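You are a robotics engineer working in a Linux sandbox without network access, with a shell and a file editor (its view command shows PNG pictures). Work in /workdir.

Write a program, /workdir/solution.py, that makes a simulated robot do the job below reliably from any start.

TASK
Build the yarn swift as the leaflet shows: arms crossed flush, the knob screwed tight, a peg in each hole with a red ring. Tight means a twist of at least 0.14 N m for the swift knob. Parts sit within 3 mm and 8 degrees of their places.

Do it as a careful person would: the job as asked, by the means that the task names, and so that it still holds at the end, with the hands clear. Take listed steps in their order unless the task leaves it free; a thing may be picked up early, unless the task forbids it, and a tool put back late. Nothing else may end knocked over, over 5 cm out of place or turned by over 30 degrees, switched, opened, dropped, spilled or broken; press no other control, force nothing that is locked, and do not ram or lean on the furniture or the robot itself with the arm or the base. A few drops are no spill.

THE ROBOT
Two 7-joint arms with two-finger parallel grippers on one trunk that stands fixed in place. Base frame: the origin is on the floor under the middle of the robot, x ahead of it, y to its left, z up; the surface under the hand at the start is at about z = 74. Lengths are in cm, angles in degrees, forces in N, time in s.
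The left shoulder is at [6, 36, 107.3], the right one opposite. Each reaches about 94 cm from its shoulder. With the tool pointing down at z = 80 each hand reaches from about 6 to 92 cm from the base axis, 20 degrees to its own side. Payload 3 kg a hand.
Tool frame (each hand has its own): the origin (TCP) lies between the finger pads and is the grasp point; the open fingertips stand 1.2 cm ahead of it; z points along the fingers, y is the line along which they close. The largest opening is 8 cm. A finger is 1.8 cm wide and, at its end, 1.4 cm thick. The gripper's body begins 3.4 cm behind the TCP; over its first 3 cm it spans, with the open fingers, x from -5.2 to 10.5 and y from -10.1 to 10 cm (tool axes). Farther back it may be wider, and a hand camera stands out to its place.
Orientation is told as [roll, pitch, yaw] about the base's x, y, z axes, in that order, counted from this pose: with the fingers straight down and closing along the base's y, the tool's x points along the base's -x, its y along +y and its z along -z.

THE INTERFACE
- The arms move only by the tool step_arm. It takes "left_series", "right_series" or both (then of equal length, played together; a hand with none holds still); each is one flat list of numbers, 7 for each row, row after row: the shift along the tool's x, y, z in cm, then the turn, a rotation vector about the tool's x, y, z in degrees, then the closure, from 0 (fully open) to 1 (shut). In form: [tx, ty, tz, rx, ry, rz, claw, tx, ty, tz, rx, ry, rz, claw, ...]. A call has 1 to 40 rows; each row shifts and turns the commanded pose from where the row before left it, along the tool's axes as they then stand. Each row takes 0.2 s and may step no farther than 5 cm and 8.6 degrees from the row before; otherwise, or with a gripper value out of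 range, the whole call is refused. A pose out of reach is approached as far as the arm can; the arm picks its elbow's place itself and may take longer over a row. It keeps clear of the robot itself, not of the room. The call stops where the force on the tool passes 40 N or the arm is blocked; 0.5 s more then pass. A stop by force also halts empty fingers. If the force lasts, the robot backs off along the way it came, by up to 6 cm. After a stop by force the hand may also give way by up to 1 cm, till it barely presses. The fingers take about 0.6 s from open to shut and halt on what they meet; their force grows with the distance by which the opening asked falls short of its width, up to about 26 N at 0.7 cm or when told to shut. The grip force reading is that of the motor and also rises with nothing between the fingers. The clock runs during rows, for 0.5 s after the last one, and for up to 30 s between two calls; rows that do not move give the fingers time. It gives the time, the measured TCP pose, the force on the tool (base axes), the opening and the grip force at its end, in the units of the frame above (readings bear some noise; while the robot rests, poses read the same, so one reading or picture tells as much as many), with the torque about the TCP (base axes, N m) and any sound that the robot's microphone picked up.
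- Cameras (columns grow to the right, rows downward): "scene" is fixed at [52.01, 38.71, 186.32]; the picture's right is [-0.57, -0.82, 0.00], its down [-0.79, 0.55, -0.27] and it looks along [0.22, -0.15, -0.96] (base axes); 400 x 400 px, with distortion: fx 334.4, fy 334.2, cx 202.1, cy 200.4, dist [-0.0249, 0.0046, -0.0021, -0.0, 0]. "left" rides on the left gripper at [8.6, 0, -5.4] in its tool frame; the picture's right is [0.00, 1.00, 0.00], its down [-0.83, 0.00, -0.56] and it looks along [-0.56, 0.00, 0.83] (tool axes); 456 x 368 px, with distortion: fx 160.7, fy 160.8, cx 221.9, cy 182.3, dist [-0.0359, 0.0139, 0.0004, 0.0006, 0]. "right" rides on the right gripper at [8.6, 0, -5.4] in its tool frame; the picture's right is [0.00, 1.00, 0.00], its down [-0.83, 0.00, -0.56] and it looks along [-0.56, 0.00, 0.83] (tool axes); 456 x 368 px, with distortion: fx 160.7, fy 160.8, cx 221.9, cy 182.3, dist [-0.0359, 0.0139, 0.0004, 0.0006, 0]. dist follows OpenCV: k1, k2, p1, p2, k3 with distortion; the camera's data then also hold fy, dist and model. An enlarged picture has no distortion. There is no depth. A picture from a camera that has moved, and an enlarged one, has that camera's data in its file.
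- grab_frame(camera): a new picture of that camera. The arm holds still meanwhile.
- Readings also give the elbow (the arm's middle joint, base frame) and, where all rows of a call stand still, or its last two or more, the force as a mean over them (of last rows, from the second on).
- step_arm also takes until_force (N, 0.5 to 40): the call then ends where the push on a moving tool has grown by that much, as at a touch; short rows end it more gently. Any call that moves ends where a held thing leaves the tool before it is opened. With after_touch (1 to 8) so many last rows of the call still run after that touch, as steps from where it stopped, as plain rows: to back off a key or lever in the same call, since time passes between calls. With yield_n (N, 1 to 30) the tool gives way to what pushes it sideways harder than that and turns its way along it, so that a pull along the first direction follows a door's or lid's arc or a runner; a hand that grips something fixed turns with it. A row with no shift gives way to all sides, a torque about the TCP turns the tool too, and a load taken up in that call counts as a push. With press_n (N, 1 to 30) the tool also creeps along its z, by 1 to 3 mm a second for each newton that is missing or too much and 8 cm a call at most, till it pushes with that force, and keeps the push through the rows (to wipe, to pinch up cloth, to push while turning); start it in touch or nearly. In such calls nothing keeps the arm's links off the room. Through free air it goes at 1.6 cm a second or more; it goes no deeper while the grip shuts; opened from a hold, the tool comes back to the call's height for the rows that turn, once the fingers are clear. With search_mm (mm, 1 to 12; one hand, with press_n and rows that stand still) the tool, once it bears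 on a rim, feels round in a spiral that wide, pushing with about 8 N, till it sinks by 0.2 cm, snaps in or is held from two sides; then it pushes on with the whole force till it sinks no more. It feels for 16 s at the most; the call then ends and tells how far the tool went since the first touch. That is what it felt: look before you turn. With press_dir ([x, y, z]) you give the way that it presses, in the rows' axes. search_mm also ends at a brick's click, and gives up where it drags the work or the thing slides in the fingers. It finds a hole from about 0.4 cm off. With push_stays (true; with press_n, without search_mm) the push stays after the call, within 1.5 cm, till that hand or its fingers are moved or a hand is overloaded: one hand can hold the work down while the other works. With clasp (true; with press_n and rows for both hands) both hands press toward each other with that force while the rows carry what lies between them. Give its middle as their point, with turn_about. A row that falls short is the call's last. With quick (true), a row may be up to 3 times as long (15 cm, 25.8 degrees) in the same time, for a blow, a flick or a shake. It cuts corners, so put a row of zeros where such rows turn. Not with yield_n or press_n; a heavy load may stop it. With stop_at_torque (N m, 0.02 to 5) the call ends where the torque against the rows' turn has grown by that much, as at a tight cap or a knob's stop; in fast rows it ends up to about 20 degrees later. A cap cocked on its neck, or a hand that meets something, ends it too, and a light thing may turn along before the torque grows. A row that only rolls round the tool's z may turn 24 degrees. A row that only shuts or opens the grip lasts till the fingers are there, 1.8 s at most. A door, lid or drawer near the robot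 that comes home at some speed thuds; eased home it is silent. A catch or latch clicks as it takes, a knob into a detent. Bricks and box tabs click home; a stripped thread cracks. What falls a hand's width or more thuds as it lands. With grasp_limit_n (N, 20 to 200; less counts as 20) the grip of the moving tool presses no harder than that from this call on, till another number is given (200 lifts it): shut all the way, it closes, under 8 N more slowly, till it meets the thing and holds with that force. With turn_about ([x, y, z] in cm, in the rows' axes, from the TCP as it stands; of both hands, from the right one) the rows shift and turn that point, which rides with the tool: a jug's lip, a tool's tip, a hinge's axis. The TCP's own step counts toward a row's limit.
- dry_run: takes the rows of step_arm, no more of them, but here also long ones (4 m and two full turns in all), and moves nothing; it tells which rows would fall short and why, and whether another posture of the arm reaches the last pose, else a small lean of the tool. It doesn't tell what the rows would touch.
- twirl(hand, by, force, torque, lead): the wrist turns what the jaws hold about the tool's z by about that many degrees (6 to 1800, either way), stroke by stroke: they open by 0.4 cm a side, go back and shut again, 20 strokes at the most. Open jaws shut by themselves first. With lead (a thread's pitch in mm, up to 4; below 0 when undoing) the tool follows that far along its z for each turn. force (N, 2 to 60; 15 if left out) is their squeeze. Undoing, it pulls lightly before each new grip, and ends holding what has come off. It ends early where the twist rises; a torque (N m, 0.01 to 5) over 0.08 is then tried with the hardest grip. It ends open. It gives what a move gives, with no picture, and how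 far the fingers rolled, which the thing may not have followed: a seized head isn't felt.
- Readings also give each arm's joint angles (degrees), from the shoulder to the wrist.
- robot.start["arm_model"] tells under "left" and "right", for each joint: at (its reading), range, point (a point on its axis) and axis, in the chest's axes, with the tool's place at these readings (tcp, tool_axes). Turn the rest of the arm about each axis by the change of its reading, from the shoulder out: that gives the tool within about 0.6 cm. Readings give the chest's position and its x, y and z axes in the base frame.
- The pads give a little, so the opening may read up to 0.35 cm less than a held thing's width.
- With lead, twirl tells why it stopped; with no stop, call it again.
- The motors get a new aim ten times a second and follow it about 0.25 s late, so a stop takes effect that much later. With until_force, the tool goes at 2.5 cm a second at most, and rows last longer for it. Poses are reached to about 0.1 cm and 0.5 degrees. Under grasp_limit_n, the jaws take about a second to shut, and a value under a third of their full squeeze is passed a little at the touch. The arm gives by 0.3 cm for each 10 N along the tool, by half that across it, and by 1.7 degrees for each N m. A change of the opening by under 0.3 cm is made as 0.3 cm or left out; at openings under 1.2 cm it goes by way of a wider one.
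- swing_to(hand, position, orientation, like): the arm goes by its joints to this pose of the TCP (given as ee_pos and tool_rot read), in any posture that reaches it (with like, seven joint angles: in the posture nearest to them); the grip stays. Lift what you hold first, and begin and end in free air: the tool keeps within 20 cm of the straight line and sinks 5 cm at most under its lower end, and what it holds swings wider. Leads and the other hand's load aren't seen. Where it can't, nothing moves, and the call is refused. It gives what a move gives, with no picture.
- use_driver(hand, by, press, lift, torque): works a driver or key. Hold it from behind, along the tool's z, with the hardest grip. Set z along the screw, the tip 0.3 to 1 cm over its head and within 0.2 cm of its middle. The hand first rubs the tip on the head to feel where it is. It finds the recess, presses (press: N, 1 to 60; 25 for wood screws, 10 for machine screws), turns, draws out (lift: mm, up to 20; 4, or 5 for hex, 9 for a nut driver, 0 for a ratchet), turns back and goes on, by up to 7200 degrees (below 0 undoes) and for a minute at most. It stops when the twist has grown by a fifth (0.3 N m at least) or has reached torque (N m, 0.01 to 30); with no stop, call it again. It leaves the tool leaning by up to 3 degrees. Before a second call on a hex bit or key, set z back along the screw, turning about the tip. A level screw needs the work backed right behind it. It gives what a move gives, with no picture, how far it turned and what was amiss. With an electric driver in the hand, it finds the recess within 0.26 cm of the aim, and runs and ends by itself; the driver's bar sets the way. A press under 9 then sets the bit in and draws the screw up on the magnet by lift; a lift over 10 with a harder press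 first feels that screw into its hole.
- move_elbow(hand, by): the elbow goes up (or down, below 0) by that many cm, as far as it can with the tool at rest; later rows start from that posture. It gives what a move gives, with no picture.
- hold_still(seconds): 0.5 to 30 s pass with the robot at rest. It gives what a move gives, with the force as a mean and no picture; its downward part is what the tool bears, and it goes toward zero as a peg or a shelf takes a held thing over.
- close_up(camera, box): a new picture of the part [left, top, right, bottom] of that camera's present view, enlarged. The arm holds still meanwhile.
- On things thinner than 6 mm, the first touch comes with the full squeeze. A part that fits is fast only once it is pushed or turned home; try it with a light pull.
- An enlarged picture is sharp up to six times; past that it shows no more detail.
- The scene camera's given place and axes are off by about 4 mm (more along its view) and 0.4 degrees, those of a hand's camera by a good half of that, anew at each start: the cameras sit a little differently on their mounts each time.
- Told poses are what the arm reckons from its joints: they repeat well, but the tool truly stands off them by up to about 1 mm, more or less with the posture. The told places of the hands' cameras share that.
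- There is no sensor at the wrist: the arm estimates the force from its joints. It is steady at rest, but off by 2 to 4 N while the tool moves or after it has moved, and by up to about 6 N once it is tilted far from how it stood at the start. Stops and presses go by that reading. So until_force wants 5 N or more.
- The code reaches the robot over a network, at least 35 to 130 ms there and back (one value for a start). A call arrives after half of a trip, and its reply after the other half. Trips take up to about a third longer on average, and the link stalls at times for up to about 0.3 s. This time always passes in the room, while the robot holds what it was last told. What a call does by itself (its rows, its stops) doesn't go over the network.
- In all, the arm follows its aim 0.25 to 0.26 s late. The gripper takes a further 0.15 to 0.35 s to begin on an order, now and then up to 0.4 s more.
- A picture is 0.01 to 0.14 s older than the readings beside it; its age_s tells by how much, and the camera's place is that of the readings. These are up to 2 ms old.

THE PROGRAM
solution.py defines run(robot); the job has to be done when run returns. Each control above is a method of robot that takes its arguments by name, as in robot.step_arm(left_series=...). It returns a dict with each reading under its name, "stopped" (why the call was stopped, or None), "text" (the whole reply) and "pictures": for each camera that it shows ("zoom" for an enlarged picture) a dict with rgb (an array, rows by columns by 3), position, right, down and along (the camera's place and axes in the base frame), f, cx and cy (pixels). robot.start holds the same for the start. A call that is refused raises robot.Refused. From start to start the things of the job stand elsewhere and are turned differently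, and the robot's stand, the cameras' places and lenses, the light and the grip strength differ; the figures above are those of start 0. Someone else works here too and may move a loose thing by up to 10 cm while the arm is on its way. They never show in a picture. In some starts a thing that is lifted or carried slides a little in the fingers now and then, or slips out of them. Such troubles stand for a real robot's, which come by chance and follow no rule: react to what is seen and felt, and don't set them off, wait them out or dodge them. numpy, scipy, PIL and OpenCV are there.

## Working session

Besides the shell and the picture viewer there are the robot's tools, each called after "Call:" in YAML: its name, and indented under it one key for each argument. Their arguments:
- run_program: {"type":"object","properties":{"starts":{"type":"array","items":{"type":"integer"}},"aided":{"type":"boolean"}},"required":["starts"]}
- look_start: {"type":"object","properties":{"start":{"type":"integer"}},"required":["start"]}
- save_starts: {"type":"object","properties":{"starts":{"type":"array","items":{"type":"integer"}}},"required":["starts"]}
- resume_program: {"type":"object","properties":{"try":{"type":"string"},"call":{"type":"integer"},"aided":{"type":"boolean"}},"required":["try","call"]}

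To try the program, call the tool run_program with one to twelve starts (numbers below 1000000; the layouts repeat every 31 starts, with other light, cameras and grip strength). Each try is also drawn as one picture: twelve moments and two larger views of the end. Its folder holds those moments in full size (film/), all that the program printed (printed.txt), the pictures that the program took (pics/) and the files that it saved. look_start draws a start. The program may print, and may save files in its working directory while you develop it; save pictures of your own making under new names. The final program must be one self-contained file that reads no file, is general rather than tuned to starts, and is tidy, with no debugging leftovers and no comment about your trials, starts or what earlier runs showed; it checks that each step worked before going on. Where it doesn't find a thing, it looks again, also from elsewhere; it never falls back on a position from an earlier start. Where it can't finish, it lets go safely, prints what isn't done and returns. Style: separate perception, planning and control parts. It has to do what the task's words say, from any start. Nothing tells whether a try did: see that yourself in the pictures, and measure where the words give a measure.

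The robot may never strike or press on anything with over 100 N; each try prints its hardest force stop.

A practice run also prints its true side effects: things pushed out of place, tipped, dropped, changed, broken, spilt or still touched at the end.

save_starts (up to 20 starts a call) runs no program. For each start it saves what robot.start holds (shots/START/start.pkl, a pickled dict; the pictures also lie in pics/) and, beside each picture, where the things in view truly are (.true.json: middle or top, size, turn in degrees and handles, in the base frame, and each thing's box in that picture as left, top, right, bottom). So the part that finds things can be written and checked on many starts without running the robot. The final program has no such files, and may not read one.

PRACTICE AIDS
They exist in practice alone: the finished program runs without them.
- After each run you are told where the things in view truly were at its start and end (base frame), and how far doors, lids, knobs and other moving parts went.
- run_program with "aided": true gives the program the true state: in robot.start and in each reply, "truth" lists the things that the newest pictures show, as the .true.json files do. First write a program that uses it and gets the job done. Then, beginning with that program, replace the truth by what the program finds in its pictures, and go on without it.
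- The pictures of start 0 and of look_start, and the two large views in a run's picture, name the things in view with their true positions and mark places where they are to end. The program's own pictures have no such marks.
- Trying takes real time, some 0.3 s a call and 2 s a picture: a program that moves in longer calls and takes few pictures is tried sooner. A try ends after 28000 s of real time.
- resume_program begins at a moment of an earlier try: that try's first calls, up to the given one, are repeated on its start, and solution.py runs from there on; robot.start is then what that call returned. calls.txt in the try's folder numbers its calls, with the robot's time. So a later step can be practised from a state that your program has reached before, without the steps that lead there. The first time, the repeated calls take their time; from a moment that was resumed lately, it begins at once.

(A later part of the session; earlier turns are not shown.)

```bash
cd /workdir && cat src/40_job.py | tail -n +301
```

```text
        self.lay_at(hand, pose)

    def set_aside(self, hand):
        """Puts the load on a free spot, as nearly upright as the hand can."""
        _, pose = self.planner.spot_finder(hand.load, hand.origin[:3, 3])(hand.name, hand.grip)
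        self.lay_at(hand, pose)

    def lay_at(self, hand, pose):
        name = hand.load
        if pose is None:
            raise Setback(f"there is no place for the {name}")
        self.travel(hand, shifted(pose, 3 * UP) @ hand.grip)
        self.observer.measure_load(hand, self.look(hand))
        hand.settle(shifted(pose, 1.0 * UP) @ hand.grip)
        if hand.probe(pose @ hand.grip, step=0.3) and hand.load_pose[2, 3] > pose[2, 3] + 0.7:
            raise Setback(f"something lies under the {name}")
        wide = self.release(hand, pose)
        if lean_of(pose) < 1:
            self.observer.pinpoint(hand, wide, name, 0.6)
        else:
            self.world.forget(name)
            self.in_doubt = True

    def put_back(self, hand):
        """Frees a hand: a peg goes back in the rack, anything else on the table."""
        name = hand.load
        if name in PEGS and self.planner.rack_place(name, hand.name, hand.grip)[1] is not None:
            self.rack_peg(hand)
        elif name == "foot":
            self.set_down(hand, hand.origin[:3, 3])
        elif name:
            self.set_aside(hand)
        else:
            self.let_go(hand)

    def let_go(self, hand):
        """Lowers any load till it rests on something, and opens the fingers."""
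        if hand.load:
            hand.probe(shifted(hand.pose, -lowest(hand.load_pose, part_of(hand.load).boxes) * UP))
            self.world.lost[hand.load] = hand.load_pose
        if hand.closure == 1:
            hand.open(min(hand.width + 1.5, 8))

    # ---- making way ----

    def slide(self, slide):
        """Takes an arm by its side and slides it, without lifting it."""
        name, world = slide.arm, self.world
        hand, _ = self.reach_for(name, lambda planner, name, hands: planner.pick_for_slide(name, hands, slide))
        self.clasp(hand, name)
        start = hand.pose
        hand.follow([motion @ start for motion in slide_path(world.poses[name], slide.shift, slide.angle, 1.2)],
                    until_force=14)
        world.move(name, flattened(hand.pose) @ inverse(flattened(start)) @ world.poses[name])
        self.observer.pinpoint(hand, self.withdraw(hand, name), name, 0.8)

    def rake_out(self, name):
        """Pushes a small part that no hand can take, with a peg, to where one can."""
        world, planner = self.world, self.planner
        exits = planner.exits(name) if name not in ARMS + ("foot",) else []
        purpose = functools.partial(Planner.pick_for_rake, name=name, exits=exits)
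        pegs = [peg for peg in PEGS if peg in world.poses and peg != name and not is_tipped(peg, world.poses[peg])]
        costs = {peg: cost_of(purpose(planner, peg, HANDS)) + 5 * (peg in world.mounted) for peg in pegs if exits}
        if min(costs.values(), default=np.inf) == np.inf:
            raise Setback(f"no hand can get at the {name}")
        hand = self.fetch(min(costs, key=costs.get), purpose)
        for _ in range(8):
            later = planner.supposing(hand.load, hand.origin)
            if later.pick_plainly(name) or not self.push(hand, name, later.exits(name)):
                break
        self.put_back(hand)

    def push(self, hand, name, exits):
        """Gives a part one short push with the held peg; False if there is no way to."""
        push = self.planner.push(name, exits, hand.load, hand.name, hand.grip)
        if push.start is None:
            return False
        before = middle_of(name, self.world.poses[name])
        self.travel(hand, shifted(push.start, 4 * UP) @ hand.grip)
        wide = self.look(hand)
        self.observer.measure_load(hand, wide)
        pose = self.observer.pinpoint(hand, wide, name, 1.2)
        start = shifted(push.start, (middle_of(name, pose) - before) * [1, 1, 0])
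        hand.settle(shifted(start, 3 * UP) @ hand.grip)
        if not hand.probe(start @ hand.grip):
            hand.probe(shifted(start, push.shift) @ hand.grip, step=0.3)
            self.world.move(name, shifted(pose, 0.85 * push.shift))
            hand.glide(shifted(hand.pose, -0.1 * push.shift))
        hand.rise(4)
        self.observer.pinpoint(hand, hand.look(), name, 2.0)
        return True

    # ---- the spindle ----

    def thread_on(self, hand):
        """Lowers the held part over the spindle into its seat."""
        name, world = hand.load, self.world
        _, seat = self.planner.seat(name, hand.name, hand.grip)
        if seat is None:
            raise Setback(f"the {name} can't be brought to the spindle")
        yaw, tip = yaw_of(seat), (SPINDLE_TOP - SEAT[name]) * UP
        for attempt in range(4):
            aside = 5 * heading(yaw + 90) * (name in ARMS)
            if (aside @ heading(bearing(hand.name, world.axis))) > 0:
                aside = -aside
            self.travel(hand, shifted(level(world.axis + SEAT[name] * UP, yaw), tip + 2.5 * UP + aside) @ hand.grip)
            wide = self.look(hand)
            self.observer.measure_load(hand, wide)
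            if name == "upper arm":
                lower = self.observer.locate(hand, wide, "lower arm", (0.8, 0.8, 0.2, 1, 1, 4))
                yaw += wrapped(yaw_of(lower) + 90 - yaw, 180)
            self.observer.locate(hand, wide, "foot", (0.8, 0.8, 0.2, 0, 0, 0))
            seat = level(world.axis + SEAT[name] * UP, yaw)
            hand.glide(shifted(seat, tip + 1.2 * UP) @ hand.grip)
            hand.settle(shifted(seat, tip + 0.3 * UP) @ hand.grip)
            if self.start_thread(hand, seat) if name == "knob" else self.lower_onto(hand, seat, 0.1 * attempt):
                return
            hand.glide(shifted(seat, tip + 1.5 * UP) @ hand.grip)
        raise Setback(f"the {name} doesn't go on the spindle")

    def lower_onto(self, hand, seat, search):
        """Slides the held part down the spindle and leaves it; False if it doesn't get there."""
        name, world = hand.load, self.world
        entered = shifted(seat, (SPINDLE_TOP - SEAT[name] - 0.6) * UP) @ hand.grip
        if hand.probe(entered, step=0.15):
            hand.wiggle(0.12 + search)
            if hand.pose[2, 3] > entered[2, 3] + 0.2:
                return False
        goal = shifted(seat, 0.05 * UP) @ hand.grip
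        for _ in range(4):
            if not hand.probe(goal, step=0.25) or hand.pose[2, 3] < goal[2, 3] + 0.25:
                break
            hand.wiggle(0.12)
        else:
            return False
        pose = self.observer.locate(hand, self.release(hand, seat), name, (0.3, 0.3, 0.6, 2, 2, 3 * (name in ARMS)))
        if not world.seated(name):
            raise Setback(f"the {name} isn't down in its seat")
        world.mount(name, pose)
        return True

    def start_thread(self, hand, seat):
        """Sets the knob on the spindle and gives it its first turn."""
        top = self.world.axis[2] + SPINDLE_TOP
        hand.probe(shifted(seat, (top - 0.3 - seat[2, 3]) * UP) @ hand.grip, force=5, step=0.1)
        tool, centre = hand.pose, hand.load_pose[:3, 3]
        angles = np.arange(8, wrist_turn(hand.name, tool) + WRIST_SPAN - 8, 8)
        hand.follow([orbit(centre, -angle) @ tool for angle in angles], press_n=4)
        self.world.mount("knob", level(hand.load_pose[:3, 3]))
        hand.open(hold_of("knob").openings[0])
        return True

    def screw_down(self):
        """Runs the knob down the thread stroke by stroke, and tightens it."""
        world = self.world
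        name = min(HANDS, key=lambda name: gap(self.hands[name].pose[:3, 3], world.axis)
                   + 100 * (gap(world.axis, SHOULDERS[name]) > 79))
        hand, site, last, idle, twists = self.ready(name), world.axis, np.inf, [], []
        for _ in range(14):
            idle += self.regrip_knob(hand)
            height = world.poses["knob"][2, 3] - TABLE - SEAT["knob"]
            if gap(hand.pose[:3, 3], site) > 0.4:
                hand.glide(shifted(hand.pose, (site - hand.pose[:3, 3]) * [1, 1, 0]))
            if 0.12 < height < last - 0.04:
                hand.roll(STROKE, PITCH * STROKE / 360)
            elif self.tighten(hand, np.mean(idle), twists):
                break
            last = height
        else:
            raise Setback("the knob doesn't get tight")
        hand.rise(LOOK_HEIGHT)
        if self.observer.knob_gap(hand, hand.look()) > 0.3:
            raise Setback("the knob is stiff, but not down")
        self.tight = True
        self.inspect(hand.name)

    def regrip_knob(self, hand):
        """Takes the knob with the wrist wound back; returns what the wrist's torque read with no load."""
        world, grip = self.world, shifted(grip_on("knob"), 0.15 * UP)
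        yaw = wrist_yaw(hand.name, world.axis, STROKE / 2)
        hand.open(hold_of("knob").openings[0])
        if gap(hand.pose[:3, 3], world.axis) > 1 or hand.pose[2, 3] > world.poses["knob"][2, 3] + 3:
            self.travel(hand, level(world.poses["knob"][:3, 3] + LOOK_HEIGHT * UP, yaw - 120) @ grip)
            knob = self.observer.locate(hand, hand.look(), "knob", (1, 1, 0.6, 0, 0, 0))
            hand.settle(level(knob[:3, 3] + 3 * UP, yaw - 120) @ grip)
            hand.probe(level(knob[:3, 3], yaw - 120) @ grip)
        back, readings = wrist_turn(hand.name, hand.pose) - STROKE / 2, []
        for _ in range(4):
            hand.roll(back / 4)
            readings.append(hand.twist)
        knob = self.observer.locate(hand, hand.look(), "knob", (0.5, 0.5, 0.4, 0, 0, 0))
        world.move("foot", level((*knob[:2, 3], TABLE)))
        world.move("knob", knob)
        hand.settle(level(knob[:3, 3], yaw) @ grip)
        self.clasp(hand, "knob")
        return readings

    @staticmethod
    def tighten(hand, idle, twists):
        """Gives the knob one slow stroke, pushing so that the foot grips the table; True once it is tight.

        A single reading of the torque is too rough, so the twist counts as a mean over many steps.
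        """
        def tight():
            return len(twists) >= 16 and np.mean(twists[-16:]) - idle > TIGHT

        push = dict(press_n=TIGHTENING_PUSH, push_stays=True)
        hand.send([np.zeros(6)] * 4, **push)
        for _ in range(STROKE // 8):
            if not tight():
                hand.roll(8, rate=4, **push)
                twists.append(hand.twist)
        hand.glide(shifted(hand.pose, 0.15 * UP))
        hand.open(hold_of("knob").openings[0])
        return tight()

    # ---- the pegs ----

    def plant(self, hand):
        """Stands the held peg in a hole with a red ring.

        The cross tips under the least push, so the peg only goes deep once it is seen to have entered.
        """
        name, world = hand.load, self.world
        _, hole, seat = self.planner.best_hole(name, hand.name, hand.grip)
        if seat is None:
            raise Setback("no empty hole is in reach")
        focus = [np.add(box(1.7, 1.7, 0.5, ARM_HEIGHT), (hole.offset, 0, 0))]
        self.travel(hand, shifted(seat, (TENON + 3) * UP) @ hand.grip)
        for outward, aside in AIMS:
            for hover in (0.55, 0.15):
                wide = self.look(hand)
                self.observer.measure_load(hand, wide)
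                arm = self.observer.locate(hand, wide, hole.arm, (0.5, 0.5, 0.2, 1, 1, 3), focus)
                aim = (hole.offset + outward * np.sign(hole.offset), aside, ARM_HEIGHT - TENON)
                seat = frame(carry(arm, aim), seat[:3, :3])
                hand.settle(shifted(seat, (TENON + hover) * UP) @ hand.grip)
            hand.probe(shifted(seat, (TENON - 0.5) * UP) @ hand.grip, step=0.1)
            if self.observer.depth_in_hole(hand, hole, focus) > 0.35:
                hand.probe(shifted(seat, 0.05 * UP) @ hand.grip, step=0.15)
                return world.mount(name, self.leave_peg(hand, seat))
            hand.probe(shifted(seat, (TENON + 1) * UP) @ hand.grip, step=0.08)
        raise Setback("the peg doesn't go into its hole")

    def rack_peg(self, hand):
        """Stands the held peg in the rack, feeling for the hole where it misses it."""
        name, world = hand.load, self.world
        _, seat = self.planner.rack_place(name, hand.name, hand.grip)
        if seat is None:
            raise Setback("the peg can't be brought to the rack")
        hole = carry(inverse(world.poses["rack"]), seat[:3, 3])
        for pose in self.planner.viewpoints(hand.name, hand.mount, world.poses["rack"][:3, 3], 22, 1):
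            self.travel(hand, pose)
            self.observer.locate(hand, hand.look(), "rack", (0.7, 0.7, 0.1, 0, 0, 1))
        seat = frame(carry(world.poses["rack"], hole), seat[:3, :3])
        self.travel(hand, shifted(seat, (TENON + 2.5) * UP) @ hand.grip)
        self.observer.measure_load(hand, hand.look())
        for ahead, aside in PECKS:
            aim = seat @ frame((ahead, aside, 0))
            hand.settle(shifted(aim, (TENON + 0.4) * UP) @ hand.grip)
            if not hand.probe(shifted(aim, 0.6 * UP) @ hand.grip, force=6, step=0.15):
                hand.probe(shifted(aim, 0.05 * UP) @ hand.grip, step=0.2)
                return self.leave_peg(hand, seat)
            hand.rise(0.8)
        raise Setback("the peg doesn't go into the rack")

    def leave_peg(self, hand, seat):
        """Lets go of a peg in a hole, and returns how it is seen to stand."""
        name = hand.load
        pose = self.observer.locate(hand, self.release(hand, seat), name, (0.5, 0.5, 0.8, 3, 3, 0), SHAFT)
        if pose[2, 3] > seat[2, 3] + 0.3:
            raise Setback("the peg isn't down in its hole")
        return pose


def run(robot):
    Job(robot).run()
```

```bash
cd /workdir && head -380 src/20_plan.py
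```

```text
# =============================================================================
# Planning: the hands' shape and reach, and the ways to hold each part
# =============================================================================

SHOULDERS = {"left": np.array([6.0, 36.0, 107.3]), "right": np.array([6.0, -36.0, 107.3])}
UPPER_ARM, FOREARM = 32.6, 39.3
FOREARM_BOXES = np.array([[(-22, -10.5, -5.3), (3.5, 10.5, 5.3)]])
WRIST_MIDDLE = {"left": -45.0, "right": 45.0}
WRIST_SPAN = 148.0
SWEEP = float(np.hypot(ARM_LENGTH / 2, ARM_WIDTH / 2))
LOOK_HEIGHT = 6.0
TIPPED = 30.0

# width: across the part where it is held; tips: height of the fingertips over its underside.
Hold = namedtuple("Hold", "width openings tips tilts offsets")
HOLDS = {
    "foot": Hold(0.8, (3.5,), 4.9, range(-30, 31, 5), (0,)),
    "ring": Hold(3.0, (5.0, 4.0), 0.18, range(-32, 33, 4), (0,)),
    "lower arm": Hold(3.4, (5.6, 4.4), 0.22, range(-28, 17, 4), (0, -2, 2)),
    "upper arm": Hold(3.4, (5.6, 4.4), 0.22, range(-28, 17, 4), (-3.2, 3.2, -3.8, 3.8)),
    "knob": Hold(3.4, (5.4, 4.4), 0.75, range(-32, 33, 4), (0,)),
    "peg": Hold(1.3, (3.4, 2.6), 7.0, range(-20, 21, 4), (0,)),
}
# For a round part that has tipped over: the places along its axis where it may be held,
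# and how far the fingertips reach under that axis.
TIPPED_HOLDS = {"ring": ((0.5,), 0.6), "knob": ((1.6,), 0.75), "peg": ((8.0, 6.0, 4.2), 0.6)}

Grasp = namedtuple("Grasp", "hand pose grip opening cost")


def hold_of(name):
    return HOLDS[kind_of(name)]


def tip_depth(tilt):
    """How far the lowest corner of the fingertips is under the TCP."""
    return 1.2 * np.cos(np.radians(tilt)) + 0.7 * np.sin(np.radians(abs(tilt)))


def grip_on(name, tilt=0.0, offset=0.0):
    """Where the tool stands in the frame of an upright part that it holds."""
    return tool_pose((offset, 0, hold_of(name).tips + tip_depth(tilt)), 0, tilt)


def is_tipped(name, pose):
    return name not in ARMS and lean_of(pose) > TIPPED


@functools.lru_cache(maxsize=None)
def hand_boxes(opening):
    """The hand as boxes in its own frame: seven for body, fittings, camera and wrist, then the fingers."""
    half = opening / 2
    boxes = [box(2.2, 10.2, -10.5, -3.5), box(3.2, 3.2, -11.0, -8.0), [(-5.3, -1.6, -8.3), (-2.2, 1.6, -4.0)],
             [(7.7, -1.4, -8.2), (10.6, 1.4, -4.7)], [(2.2, -0.7, -10.0), (8.0, 0.7, -6.5)],
             box(4.6, 10.0, -16.0, -10.5), box(5.5, 5.5, -26.0, -16.0)]
    for near, far, wide, back, front in ((0.0, 1.45, 0.85, -0.9, 1.2), (0.6, 2.0, 1.05, -2.0, -0.9),
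                                         (0.7, 2.7, 1.1, -3.5, -2.0)):
        boxes.append([(-wide, half + near, back), (wide, half + far, front)])
        boxes.append([(-wide, -half - far, back), (wide, -half - near, front)])
    return np.array(boxes)


HAND_BODY = hand_boxes(0)[:7]


def clearance(poses, boxes, spheres):
    """The least distance between the boxes, at any of the poses, and the spheres."""
    least = 10.0
    low, high = boxes[:, 0].min(0), boxes[:, 1].max(0)
    for pose in poses:
        local = (spheres[:, :3] - pose[:3, 3]) @ pose[:3, :3]
        near = ((local > low - 5) & (local < high + 5)).all(-1)
        if near.any():
            outside = np.maximum(np.maximum(boxes[:, 0] - local[near, None], local[near, None] - boxes[:, 1]), 0)
            least = min(least, (np.linalg.norm(outside, axis=-1).min(-1) - spheres[near, 3]).min())
    return least


def spacing(these, those):
    """The least level distance between two sets of spheres."""
    distances = np.linalg.norm(these[:, None, :2] - those[:, :2], axis=-1) - these[:, None, 3] - those[:, 3]
    return distances.min(initial=50.0)


def lowest(pose, boxes):
    """The height over the table of the lowest corner of the boxes."""
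    return pose[2, 3] + (boxes * pose[2, :3]).min(1).sum(-1).min() - TABLE


def wrist_offset(hand, tool):
    """Where the wrist is, seen from the shoulder, when the tool stands at this pose."""
    offset, axis = tool[:3, 3] - SHOULDERS[hand], tool[:3, 2]
    outward = offset - (offset @ axis) * axis
    return offset - 20.7 * axis - 8.8 * outward / np.linalg.norm(outward)


def spare_reach(hand, tool):
    """How much farther the arm could stretch."""
    return UPPER_ARM + FOREARM - np.linalg.norm(wrist_offset(hand, tool))


def forearm_pose(hand, tool):
    """A frame in the wrist whose x axis points away from the elbow."""
    wrist = wrist_offset(hand, tool)
    distance = np.linalg.norm(wrist)
    bend = np.arccos(min((FOREARM ** 2 - UPPER_ARM ** 2 + distance ** 2) / (2 * FOREARM * distance), 1.0))
    return frame(SHOULDERS[hand] + wrist, turn(0.0, np.degrees(bend - np.arcsin(wrist[2] / distance)), azimuth(wrist)))


def bearing(hand, position):
    return azimuth(np.asarray(position)[:2] - SHOULDERS[hand][:2])


def wrist_turn(hand, tool):
    """The tool's yaw, counted from the middle of what the wrist allows there."""
    return wrapped(yaw_of(tool) - bearing(hand, tool[:3, 3]) - WRIST_MIDDLE[hand])


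def wrist_yaw(hand, position, turned):
    return bearing(hand, position) + WRIST_MIDDLE[hand] + turned


def nearest_hand(position):
    return min(HANDS, key=lambda hand: gap(position, SHOULDERS[hand]))


def within_reach(hand, position, limit):
    """The position, drawn toward the shoulder till it is no farther away than the limit."""
    excess = max(gap(position, SHOULDERS[hand]) - limit, 0.0)
    return np.asarray(position, float) - excess * heading(bearing(hand, position))


def eased(steps):
    """The shares of a way after each of about this many steps, with shorter ones at both ends."""
    count = int(np.ceil(steps + 2)) if steps > 0.5 else 1
    speeds = np.minimum(np.minimum(np.arange(1, count + 1), np.arange(count, 0, -1)), 3)
    return np.cumsum(speeds) / speeds.sum()


def glide_path(hand, start, goal, step, swing):
    """Poses along a straight line, turning the way that the wrist allows."""
    yaws = [wrist_yaw(hand, p[:3, 3], wrist_turn(hand, p)) for p in (start, goal)]
    leans = [turn(z=-yaw) @ p[:3, :3] for yaw, p in zip(yaws, (start, goal))]
    bend = Rotation.from_matrix(leans[0].T @ leans[1]).as_rotvec()
    shift = goal[:3, 3] - start[:3, 3]
    steps = max(np.linalg.norm(shift) / step, (abs(yaws[1] - yaws[0]) + np.degrees(np.linalg.norm(bend))) / swing)
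    return [frame(start[:3, 3] + share * shift,
                  turn(z=yaws[0] + share * (yaws[1] - yaws[0])) @ leans[0]
                  @ Rotation.from_rotvec(share * bend).as_matrix())
            for share in eased(steps)]


def slide_path(pose, shift, angle, step):
    """The motions by which an arm is shifted and turned about its middle, `step` cm apart at its ends."""
    steps = (np.linalg.norm(shift) + np.radians(abs(angle)) * SWEEP) / step
    return [shifted(orbit(pose[:3, 3], share * angle), share * shift) for share in eased(steps)]


def upright_grips(name, pose, toward, tilts):
    """Ways to grip an upright part, as (cost, the part turned to suit the hand, grip)."""
    hold = hold_of(name)
    spins = (0, 180) if name in ARMS else toward - yaw_of(pose) + np.arange(-180, 180, 7.5)
    grips = [(abs(tilt) / 8 + abs(offset) - min(np.abs(hold.offsets)), grip_on(name, tilt, offset))
             for tilt in tilts or hold.tilts for offset in hold.offsets]
    for turned in (pose @ level(yaw=spin) for spin in spins):
        awkward = abs(wrapped(yaw_of(turned) - toward)) / 90
        yield from ((cost + awkward, turned, grip) for cost, grip in grips)


def tipped_grips(name, pose, toward):
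    """Ways to grip a round part that has tipped over, across its axis."""
    (stations, dip), axis = TIPPED_HOLDS[kind_of(name)], pose[:3, 2]
    for yaw in azimuth(axis) + np.arange(0, 360, 180 if lean_of(pose) < 155 else 30):
        along = np.cross(heading(yaw + 90), axis)
        along /= np.linalg.norm(along)
        turned = frame(pose[:3, 3], np.c_[along, np.cross(axis, along), axis])
        for tilt, station in itertools.product(range(-48, 29, 4), stations):
            grip = inverse(turned) @ tool_pose(carry(pose, station * UP) + (tip_depth(tilt) - dip) * UP, yaw, tilt)
            if clearance([grip], HAND_BODY, part_of(name).balls) > 0.2:
                yield abs(tilt) / 24 + abs(wrapped(yaw - toward)) / 180, turned, grip


def least_lean(name, grip):
    """The smallest lean at which the hand can bring a held part down on the table; None if there is none."""
    for lean in (-90, 90) if name in PEGS else (0,) if name in ARMS else sorted(range(-104, 105, 4), key=abs):
        tool = resting(name, TABLE * UP, 0, lean) @ grip
        if lowest(tool, HAND_BODY) > 0.7 and tool[2, 2] < -0.5:
            return lean
    return None


# =============================================================================
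# Planning: what is where
# =============================================================================

Hole = namedtuple("Hole", "arm offset position")


class World:
    """Where the things are, which of them are on the swift, and where lost ones were last seen."""

    def __init__(self):
        self.poses, self.mounted, self.lost = {}, [], {}
        self.redness = {name: np.zeros(len(HOLE_RADII)) for name in ARMS}
        self.axis = np.zeros(3)
        self.backdrop = np.zeros((0, 4))
        self.inset = np.zeros(GRID.shape[:2])

    def move(self, name, pose):
        """Notes a new pose; the whole swift goes along with its foot, and with an arm that is on it."""
        change = np.eye(4)
        if name == "foot":
            change = frame(pose[:3, 3] - self.axis)
        elif name in ARMS and name in self.mounted:
            change = flattened(pose) @ inverse(flattened(self.poses[name]))
        for other in self.poses.keys() & {"foot", *self.mounted}:
            self.poses[other] = change @ self.poses[other]
        self.axis, self.poses[name] = carry(change, self.axis), pose
        self.lost.pop(name, None)

    def mount(self, name, pose):
        self.move(name, pose)
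        self.mounted.append(name)

    def take(self, name):
        """Notes that a part has left its place, and returns that."""
        self.mounted = [other for other in self.mounted if other != name]
        return self.poses.pop(name)

    def forget(self, name):
        """Notes that a thing has to be searched for; the rack is fixed, and so is what the spindle runs through."""
        fixed = name == "rack" or name in self.mounted and name in ("ring", *ARMS)
        if name in self.poses and not fixed:
            self.lost[name] = self.take(name)

    def supposing(self, name, pose):
        """A copy of the world in which a thing has moved to this pose."""
        world = copy.copy(self)
        world.poses, world.lost = dict(self.poses), dict(self.lost)
        world.move(name, pose)
        return world

    def missing(self):
        return [name for name in ("foot", *ARMS, "rack", *PEGS, "ring", "knob") if name not in self.poses]

    def loose(self, names):
        return [name for name in names if name in self.poses and name not in self.mounted]

    def riding(self, name):
        """The things that move when this one is slid."""
        return self.mounted + ["foot"] if name in self.mounted else [name]

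    def seated(self, name):
        """Whether a part is down on the spindle; the knob only has to be on its thread."""
        position = self.poses[name][:3, 3]
        excess = position[2] - TABLE - SEAT[name]
        return gap(position, self.axis) < 0.5 and -0.5 < excess < (1.4 if name == "knob" else 0.5)

    def on_base(self, name):
        middle = middle_of(name, self.poses[name])
        return gap(middle, self.axis) < BASE_RADIUS and middle[2] > TABLE + BASE_TOP

    def spindle_hints(self, name):
        """The place on the spindle of a part that was lost right over it."""
        if name in SEAT and name in self.lost and gap(self.lost[name][:3, 3], self.axis) < 1.5:
            return [level(self.axis + (SEAT[name] + 0.5) * UP, yaw_of(self.lost[name]))]
        return []

    def spheres(self, without=()):
        return np.vstack([self.backdrop] + [placed_balls(name, pose) for name, pose in self.poses.items()
                                            if name not in without])

    def screens(self, without=()):
        return [(pose, part_of(name).boxes) for name, pose in self.poses.items() if name not in without]

    def edge_distance(self, position):
        """How far inside the table's edge a position lies."""
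        cell = np.round((np.asarray(position)[:2] - GRID[0, 0]) / CELL).astype(int)
        return self.inset[tuple(np.clip(cell, 0, np.array(self.inset.shape) - 1))]

    def peg_at(self, position):
        return any(np.linalg.norm(pose[:3, 3] - position) < 2 and not is_tipped(name, pose)
                   for name, pose in self.poses.items() if name in PEGS)

    def hole(self, arm, offset):
        """A hole of an arm, with the position of a peg that is seated in it."""
        return Hole(arm, offset, carry(self.poses[arm], (offset, 0, ARM_HEIGHT - TENON)))

    def empty_holes(self):
        """The holes with red rings that have no peg yet."""
        holes = [self.hole(arm, way * HOLE_RADII[self.redness[arm].argmax()]) for arm in ARMS for way in (-1, 1)]
        return [hole for hole in holes if not self.peg_at(hole.position)]

    def rack_holes(self):
        """The positions in the rack where a further peg could stand."""
        positions = carry(self.poses["rack"], [(x, 0, RACK_HEIGHT - TENON) for x in RACK_HOLES])
        return [position for position in positions if not self.peg_at(position)]


# =============================================================================
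# Planning: grasps, places and routes
# =============================================================================

Slide = namedtuple("Slide", "arm shift angle")
Push = namedtuple("Push", "cost start shift")
SPOTS = [np.array([x, y, TABLE]) for x in np.arange(56, 84, 2.5) for y in np.arange(-45, 70, 2.5)]


def cost_of(grasp):
    return grasp.cost if grasp else np.inf


class Planner:
    """Chooses sites, grasps and routes that keep clear of everything in the world.

    The methods named pick_... plan a grasp for one purpose; they return None where there is none.
    """

    def __init__(self, world):
        self.world = world

    def supposing(self, name, pose):
        return Planner(self.world.supposing(name, pose))

    # ---- single poses ----

    def obstacles(self, name, position):
        """What the hand has to clear when it works on a part at this position."""
        if position[2] < TABLE + HUB_TOP - 0.5:
            return self.world.spheres([name])
        under = ["foot", "ring"] + list(ARMS) * (name not in ARMS)
        return self.world.spheres([name] + [other for other in under if other in self.world.mounted + ["foot"]])

    @staticmethod
    def strain(hand, tool, opening, spheres):
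        """What it costs to go straight down to this pose; infinite if it can't be done."""
        spare = min(spare_reach(hand, tool), spare_reach(hand, shifted(tool, LOOK_HEIGHT * UP)))
        if spare < 0.5 or abs(wrist_turn(hand, tool)) > WRIST_SPAN or lowest(tool, HAND_BODY) < 0.7:
            return np.inf
        room = clearance([shifted(tool, rise * UP) for rise in (0, 1.5, 3, LOOK_HEIGHT)], hand_boxes(opening), spheres)
        room = min(room, clearance([forearm_pose(hand, tool)], FOREARM_BOXES, spheres))
        return np.inf if room < 0.25 else 3 * max(1.2 - room, 0) + 1.5 * max(2.0 - spare, 0)

    def pick(self, name, hands=HANDS, then=lambda hand, grip: 0.0, tilts=None, limit=np.inf, extra=()):
        """The best grasp on a part, counting what `then` says it costs to go on with it."""
        pose, options = self.world.poses[name], []
        for hand in hands:
            toward, distance = bearing(hand, pose[:3, 3]), gap(pose[:3, 3], SHOULDERS[hand])
            grips = tipped_grips(name, pose, toward) if is_tipped(name, pose) else upright_grips(name, pose, toward, tilts)
            options += [(cost + distance / 40, hand, turned, grip) for cost, turned, grip in grips if distance < 100]
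        spheres = np.vstack([self.obstacles(name, pose[:3, 3]), *extra])
        best, onward = None, {}
        for cost, hand, turned, grip in sorted(options, key=lambda option: option[0]):
            key = (hand, grip.round(2).tobytes())
            if cost > limit:
                break
            for narrower, opening in enumerate(hold_of(name).openings):
                total = cost + 0.7 * narrower
                if total + onward.get(key, 0.0) < limit:
                    total += self.strain(hand, turned @ grip, opening, spheres)
                    if total < limit and key not in onward:
                        onward[key] = then(hand, grip)
                    if total + onward.get(key, 0.0) < limit:
                        limit = total + onward[key]
                        best = Grasp(hand, turned, grip, opening, limit)
        return best

    def place(self, name, hand, grip, position, yaws=None, liked=None, lean=0.0):
        """The best pose for a held part that is to rest at a position, as (cost, pose)."""
        toward = bearing(hand, position)
        yaws = toward + np.arange(-180, 180, 15) if yaws is None else yaws
        liked = toward if liked is None else liked
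        spheres, best = self.obstacles(name, position), (np.inf, None)
        for yaw in sorted(yaws, key=lambda y: abs(wrapped(y - liked))):
            cost, pose = abs(wrapped(yaw - liked)) / 90, resting(name, position, yaw, lean)
            if cost > best[0]:
                break
            cost += self.strain(hand, pose @ grip, hold_of(name).openings[-1], spheres)
```

```bash
cd /workdir && tail -n +381 src/20_plan.py
```

```text
            if cost < best[0]:
                best = (cost, pose)
        return best

    # ---- the spindle, the holes and the rack ----

    def seat(self, name, hand, grip):
        """The best pose for a held part in its seat on the spindle, as (cost, pose)."""
        position = self.world.axis + SEAT[name] * UP
        if name == "upper arm":
            return self.place(name, hand, grip, position, yaw_of(self.world.poses["lower arm"]) + np.array([90, 270]))
        if name == "lower arm":
            yaws = bearing(hand, position) + np.arange(-180, 180, 15)
            return self.place(name, hand, grip, position, [yaw for yaw in yaws if self.leaves_room(yaw)] or yaws,
                              wrist_yaw(hand, position, 0))
        if name == "knob":
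            return self.place(name, hand, grip, position, liked=wrist_yaw(hand, position, 120))
        return self.place(name, hand, grip, position)

    def leaves_room(self, yaw):
        """Whether the upper arm can still be lifted when the lower one is mounted at this yaw."""
        if "upper arm" not in self.world.poses:
            return True
        upper = self.world.poses["upper arm"]
        local = np.abs(carry(inverse(upper), placed_balls("lower arm", level(self.world.axis, yaw))[:, :3]))
        return not any(((local[:, 0] < x) & (local[:, 1] < y)).any() for x, y in ((20.5, 4.7), (13.5, 5.5), (7, 13)))

    def pick_for_seat(self, name, hands=HANDS, extra=()):
        if not self.can_lift(name):
            return None
        return self.pick(name, hands, lambda hand, grip: self.seat(name, hand, grip)[0],
                         (0,) if name == "knob" else None, extra=extra)

    def can_lift(self, name):
        """Whether nothing is over a part; one that is on the spindle slides up it."""
        pose = self.world.poses[name]
        spheres = self.world.spheres([name, "foot", "ring"])
        spheres = spheres[spheres[:, 2] > middle_of(name, pose)[2] + 1.2]
        return name in PEGS and not is_tipped(name, pose) or spacing(placed_balls(name, pose), spheres) > 0

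    def best_hole(self, name, hand, grip):
        """The empty hole that suits a held peg best, as (cost, hole, pose).

        The fingers close along the arm: that way the camera judges the peg's place
        best, and what it misjudges the other way the cross makes up by turning.
        """
        world, options = self.world, []
        for hole, askew in itertools.product(world.empty_holes(), (0, -20, 20)):
            yaws = yaw_of(world.poses[hole.arm]) + askew + np.array([90, 270])
            cost, pose = self.place(name, hand, grip, hole.position, yaws)
            cost += abs(askew) / 10 + 0.6 * max(9 - world.edge_distance(hole.position), 0)
            options.append((cost + gap(hole.position, world.poses["rack"][:3, 3]) / 20, hole, pose))
        return min(options, key=lambda option: option[0])

    def pick_for_hole(self, name, hands=HANDS):
        return self.pick(name, hands, lambda hand, grip: self.best_hole(name, hand, grip)[0])

    def rack_place(self, name, hand, grip):
        """The best pose in the rack for a held peg, as (cost, pose)."""
        return min([(np.inf, None)] + [self.place(name, hand, grip, position) for position in self.world.rack_holes()],
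                   key=lambda option: option[0])

    def pick_for_rack(self, name, hands=HANDS):
        if not self.can_lift(name):
            return None
        return self.pick(name, hands, lambda hand, grip: self.rack_place(name, hand, grip)[0])

    # ---- the building site ----

    def sweep_room(self, position):
        """How far the cross stays from tall things when it turns about this position."""
        spheres = self.world.spheres(self.world.mounted + ["foot"])
        tall = (spheres[:, 2] + spheres[:, 3] > TABLE + 4) & (spheres[:, 2] - spheres[:, 3] < TABLE + 8)
        return spacing(np.r_[position, SWEEP][None], spheres[tall])

    def site_cost(self, position):
        """How well a position suits the foot; infinite where the swift can't be built."""
        world, room = self.world, self.sweep_room(position)
        if room < 0.7 or world.edge_distance(position) < 7.5:
            return np.inf
        cost = 0.6 * max(3 - room, 0) + 0.5 * max(9.5 - world.edge_distance(position), 0)
        for name in world.loose(("rack", *SEAT)):
            spot = world.poses[name][:3, 3]
            reach = gap(position, SHOULDERS[nearest_hand(spot)])
            beside = spacing(np.r_[position, BASE_RADIUS][None], placed_balls(name, world.poses[name]))
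            if name in ARMS:
                if reach > 77.5 or beside < 0.7 or gap(spot, position) < 12.5:
                    return np.inf
                cost += 0.15 * max(reach - 72, 0) + 0.3 * max(2.5 - beside, 0)
            elif name == "rack":
                if reach > 86 or beside < 1:
                    return np.inf
                cost += 0.15 * max(reach - 69, 0)
            else:
                cost += 3.0 * (beside < 2) + 1.5 * (reach > 77.5 or name == "knob" and gap(spot, position) < 23)
        return cost

    def site(self):
        """The best position for the foot; it stays where it is if that is nearly as good."""
        here = self.world.axis
        options = [(self.site_cost(here) - 2.5, here)]
        for x, y in itertools.product(np.arange(56, 86, 1.0), np.arange(-16, 44, 1.0)):
            position = np.array([x, y, TABLE])
            options.append((self.site_cost(position) + 0.02 * gap(position, here), position))
        cost, position = min(options, key=lambda option: option[0])
        return position if cost < np.inf else None

    def pick_for_site(self, name, hands=HANDS):
        site = self.site()
        return self.pick(name, hands, lambda hand, grip: self.place(name, hand, grip, site)[0])

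    def mountable(self, name):
        """Whether a small part can be taken from where it lies to the spindle when its turn comes."""
        axis = self.world.axis
        yaw = azimuth(self.world.poses[name][:3, 3] - axis)
        cross = [placed_balls(arm, level(axis + SEAT[arm] * UP, yaw + way)) for arm, way in zip(ARMS, (-45, 45))]
        return self.pick_for_seat(name, extra=cross * (name == "knob")) is not None

    # ---- spots to set things aside ----

    def spots(self, name, near, tipped):
        """Free poses on the table from which a part is easy to take on, the nearest first."""
        world = self.world
        site = world.axis if world.mounted or "foot" not in world.poses else self.site()
        site = world.axis if site is None else site
        spheres = np.vstack([world.spheres([name]), np.r_[site, BASE_RADIUS if name in ARMS else SWEEP - 3]])
        for position in sorted(SPOTS, key=lambda position: gap(position, near)):
            hands = [hand for hand in HANDS if gap(position, SHOULDERS[hand]) < (72 if tipped else 76)
                     and (tipped or gap(site, SHOULDERS[hand]) < 78)]
            if hands and world.edge_distance(position) > (8 if tipped else 5):
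                toward = bearing(hands[0], position)
                for yaw in toward + np.array((180, 135, 225) if tipped else (0, -30, 30) if name in ARMS else (0,)):
                    pose = resting(name, position, yaw, 90 * tipped)
                    if spacing(placed_balls(name, pose), spheres) > (2.5 if name in ARMS else 5):
                        planner = self.supposing(name, pose)
                        if planner.pick_for_rack(name, hands) if name in PEGS else planner.pick(name, hands, limit=4.5):
                            yield pose

    def spot_finder(self, name, near):
        """A function that tells, for a hand and its grip, where to set a part aside, as (cost, pose)."""
        @functools.lru_cache(maxsize=None)
        def spots(tipped):
            return list(itertools.islice(self.spots(name, near, tipped), 12))

        def find(hand, grip):
            lean = least_lean(name, grip)
            tipped = lean is not None and abs(lean) > TIPPED - 6
            for spot in () if lean is None else spots(tipped):
                yaws = yaw_of(spot) + np.array([180 * (lean < 0)] if tipped else [0, 180])
                position = np.r_[middle_of(name, spot)[:2], TABLE]
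                cost, pose = self.place(name, hand, grip, position, yaws if tipped or name in ARMS else None, lean=lean)
                if pose is not None:
                    return cost + 6 * tipped + abs(lean) / 20, pose
            return np.inf, None
        return find

    def pick_for_spot(self, name, hands=HANDS):
        find = self.spot_finder(name, self.world.poses[name][:3, 3])
        return self.pick(name, hands, lambda hand, grip: find(hand, grip)[0]) if self.can_lift(name) else None

    def pick_plainly(self, name, hands=HANDS):
        return self.pick(name, hands, limit=6.0) if self.can_lift(name) else None

    # ---- making way: sliding an arm, which on the spindle turns the cross or hauls the swift ----

    def pick_for_slide(self, name, hands, slide):
        world, pose, opening = self.world, self.world.poses[name], hold_of(name).openings[-1]
        motions = slide_path(pose, slide.shift, slide.angle, 5.0)
        near, still = self.obstacles(name, pose[:3, 3]), world.spheres(world.riding(name))
        grasps = []
        for hand, spin, offset in itertools.product(hands, (0, 180), np.r_[-15.5:-4:2.7, 4.7:16:2.7]):
            turned, grip = pose @ level(yaw=spin), grip_on(name, 0, offset)
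            cost = self.strain(hand, turned @ grip, opening, near) + abs(abs(offset) - 10) / 10
            for motion in motions if cost < np.inf else ():
                cost += self.strain(hand, motion @ turned @ grip, opening, still) / len(motions)
            if cost < np.inf:
                grasps.append(Grasp(hand, turned, grip, opening, cost + gap(pose[:3, 3], SHOULDERS[hand]) / 40))
        return min(grasps, key=cost_of, default=None)

    def after(self, slide):
        pose = self.world.poses[slide.arm]
        return self.supposing(slide.arm, shifted(orbit(pose[:3, 3], slide.angle) @ pose, slide.shift))

    def slides_freely(self, slide):
        """Whether what is slid stays on the table and comes no closer to anything that it is next to."""
        world, pose = self.world, self.world.poses[slide.arm]
        on_spindle, others = slide.arm in world.mounted, world.spheres(world.riding(slide.arm))
        name = "foot" if on_spindle else slide.arm
        others = others[others[:, 2] - others[:, 3] < TABLE + 3]
        least = min(spacing(placed_balls(name, world.poses[name]), others) - 0.1, 0.8)
        for motion in slide_path(pose, slide.shift, slide.angle, 3.0):
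            moved = motion @ world.poses[name]
            if (spacing(placed_balls(name, moved), others) < least
                    or world.edge_distance(moved[:3, 3]) < min(7.5, world.edge_distance(pose[:3, 3]))
                    or on_spindle and self.sweep_room(moved[:3, 3]) < 0.7):
                return False
        return True

    def spin_for(self, name, purpose):
        """A turn of the cross that makes a grasp possible or much better; None if there is none."""
        arms = [arm for arm in ARMS if arm in self.world.mounted]
        best, limit = None, cost_of(purpose(self, name)) - 2.0
        for angle in sorted(range(-165, 181, 15), key=abs)[1:] if arms and limit > 3 else ():
            cost = cost_of(purpose(self.after(Slide(arms[0], 0 * UP, angle)), name)) + abs(angle) / 120
            if cost < limit:
                slides = (Slide(arm, 0 * UP, np.clip(angle, -most, most)) for most in (180, 90, 45) for arm in arms)
                slide = next((slide for slide in slides if self.pick_for_slide(slide.arm, HANDS, slide)), None)
                if slide:
                    best, limit = slide, cost
        return best

    def slide_for(self, name, purpose):
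        """The shortest slide, of the part if it is an arm and else of the swift, that makes a grasp possible."""
        arms = [name] if name in ARMS else [arm for arm in ARMS if arm in self.world.mounted and not self.world.on_base(name)]
        for length in (5, 9, 13, 17, 21):
            options = []
            for arm, yaw, angle in itertools.product(arms, range(0, 360, 30), (0, -30, 30)):
                slide = Slide(arm, length * heading(yaw), angle)
                if self.slides_freely(slide):
                    cost = cost_of(purpose(self.after(slide), name)) + abs(angle) / 60
                    if cost < np.inf:
                        options.append((cost + cost_of(self.pick_for_slide(arm, HANDS, slide)), slide))
            cost, slide = min(options, key=lambda option: option[0], default=(np.inf, None))
            if cost < np.inf:
                return slide
        return None

    # ---- making way: raking a small part with a peg ----

    def exits(self, name):
        """Straight ways, as (length, yaw), along which a part can be pushed to where a hand can take it."""
        pose, spheres = self.world.poses[name], self.world.spheres([name])
        own, height = placed_balls(name, pose), middle_of(name, pose)[2]
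        spheres = spheres[np.abs(spheres[:, 2] - height) < 1.6]
        least, ways, found = min(spacing(own, spheres) - 0.1, 0.5), list(range(0, 360, 15)), []
        for length in np.arange(2.0, 25.0, 2.0):
            for yaw in list(ways) if len(found) < 8 else ():
                moved = shifted(pose, length * heading(yaw))
                if spacing(placed_balls(name, moved), spheres) < least or self.world.edge_distance(moved[:3, 3]) < 5:
                    ways.remove(yaw)
                elif self.supposing(name, moved).pick_plainly(name):
                    ways.remove(yaw)
                    found.append((length, yaw))
        return found

    def push(self, name, exits, peg, hand, grip):
        """The best next push on a part with a held peg, which may lean to reach farther."""
        pose, boxes, best = self.world.poses[name], part_of(peg).boxes, Push(np.inf, None, None)
        middle, own = middle_of(name, pose), placed_balls(name, pose)
        floor = TABLE + BASE_TOP * self.world.on_base(name)
        spheres, others = self.world.spheres([peg]), self.world.spheres([peg, name])
        for (length, way), lean, turned in itertools.product(exits, (0, -15, 15, -30, 30, -42), range(-180, 180, 30)):
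            cost = length / 3 + abs(lean) / 15 + abs(turned) / 120
            if cost >= best.cost:
                continue
            start = resting(peg, (floor + 0.3) * UP, bearing(hand, middle) + turned, lean)
            start = shifted(start, middle - carry(start, (middle[2] - start[2, 3]) / start[2, 2] * UP))
            while clearance([start], boxes, own) < 0.4:
                start = shifted(start, -0.2 * heading(way))
            shift = min(length + 2.0, 5.0) * heading(way)
            stages = [shifted(start, change) for change in (6 * UP, 3 * UP, 0 * UP, shift / 2, shift)]
            cost += max(self.strain(hand, stage @ grip, hold_of(peg).width, spheres) for stage in stages[2::2])
            if cost < best.cost and clearance(stages, boxes, others) > 0.2:
                best = Push(cost, start, shift)
        return best

    def pick_for_rake(self, peg, hands, name, exits):
        return self.pick(peg, hands, lambda hand, grip: self.push(name, exits, peg, hand, grip).cost)

    # ---- looking, and getting about ----

    def viewpoints(self, hand, mount, position, height, count):
        """Poses of the tool from which its camera has a free view of a position, from different sides."""
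        spheres, options, chosen = self.world.spheres(), [], []
        probes = np.vstack([position + 0.5 * UP, circle(1.5, position + 0.5 * UP, 1.0)[0]])
        screens = self.world.screens([name for name, pose in self.world.poses.items()
                                      if np.linalg.norm(pose[:3, 3] - position) < 2 or name == "foot"])
        for turned, rise in itertools.product(range(-135, 136, 15), (0, 4, 8, 12)):
            yaw = wrist_yaw(hand, position, turned)
            tool = tool_pose(within_reach(hand, position - 2 * heading(yaw) + (height + rise) * UP, 73), yaw)
            camera = tool @ mount
            x, y, z = carry(inverse(camera), position)
            if max(abs(x), abs(y)) < 0.7 * z and clearance([tool], hand_boxes(8), spheres) > 2:
                hidden = sum(pierced(carry(inverse(pose), camera[:3, 3]), carry(inverse(pose), probes), boxes).mean()
                             for pose, boxes in screens)
                options.append((4 * hidden + z / 8, yaw, tool))
        while options and len(chosen) < count:
            chosen.append(min(options, key=lambda option: option[0] + sum(
                3 * max(1 - abs(wrapped(option[1] - other[1])) / 90, 0) for other in chosen)))
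        return [tool for _, _, tool in sorted(chosen, key=lambda option: option[1])]

    def route(self, hand, start, goal, opening, load=None):
        """Poses to glide through: straight up, across as low as is clear, and straight down."""
        name, held = load or (None, None)
        spheres, boxes = self.world.spheres([name]), hand_boxes(opening)
        headroom = 18.0 if "foot" in self.world.lost else 6.0 if self.world.lost else 0.8

        def clear(a, b, margin):
            path = [a] + glide_path(hand, a, b, 2.0, 6.0)
            bodies = [(path, boxes), ([forearm_pose(hand, p) for p in path], FOREARM_BOXES)]
            if name:
                bodies.append(([p @ held for p in path], part_of(name).boxes))
            return min(spare_reach(hand, p) for p in path) > 0.2 and all(
                min(lowest(p, shape) for p in poses) > headroom and clearance(poses, shape, spheres) > margin
                for poses, shape in bodies)

        floor = min(start[2, 3], goal[2, 3])
        for margin, height in itertools.product((1.3, 0.5), np.arange(floor, max(floor + 1, TABLE + 36), 2.0)):
            a, b = (shifted(p, max(height - p[2, 3], 0) * UP) for p in (start, goal))
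            inner = [frame(within_reach(hand, p[:3, 3], 62), p[:3, :3]) for p in (a, b)]
            for via in ([], inner[:1], inner[1:], inner):
                poses = [a] + via + [b]
                if all(clear(p, q, margin) for p, q in zip(poses, poses[1:])):
                    return poses + [goal]
        return None
```

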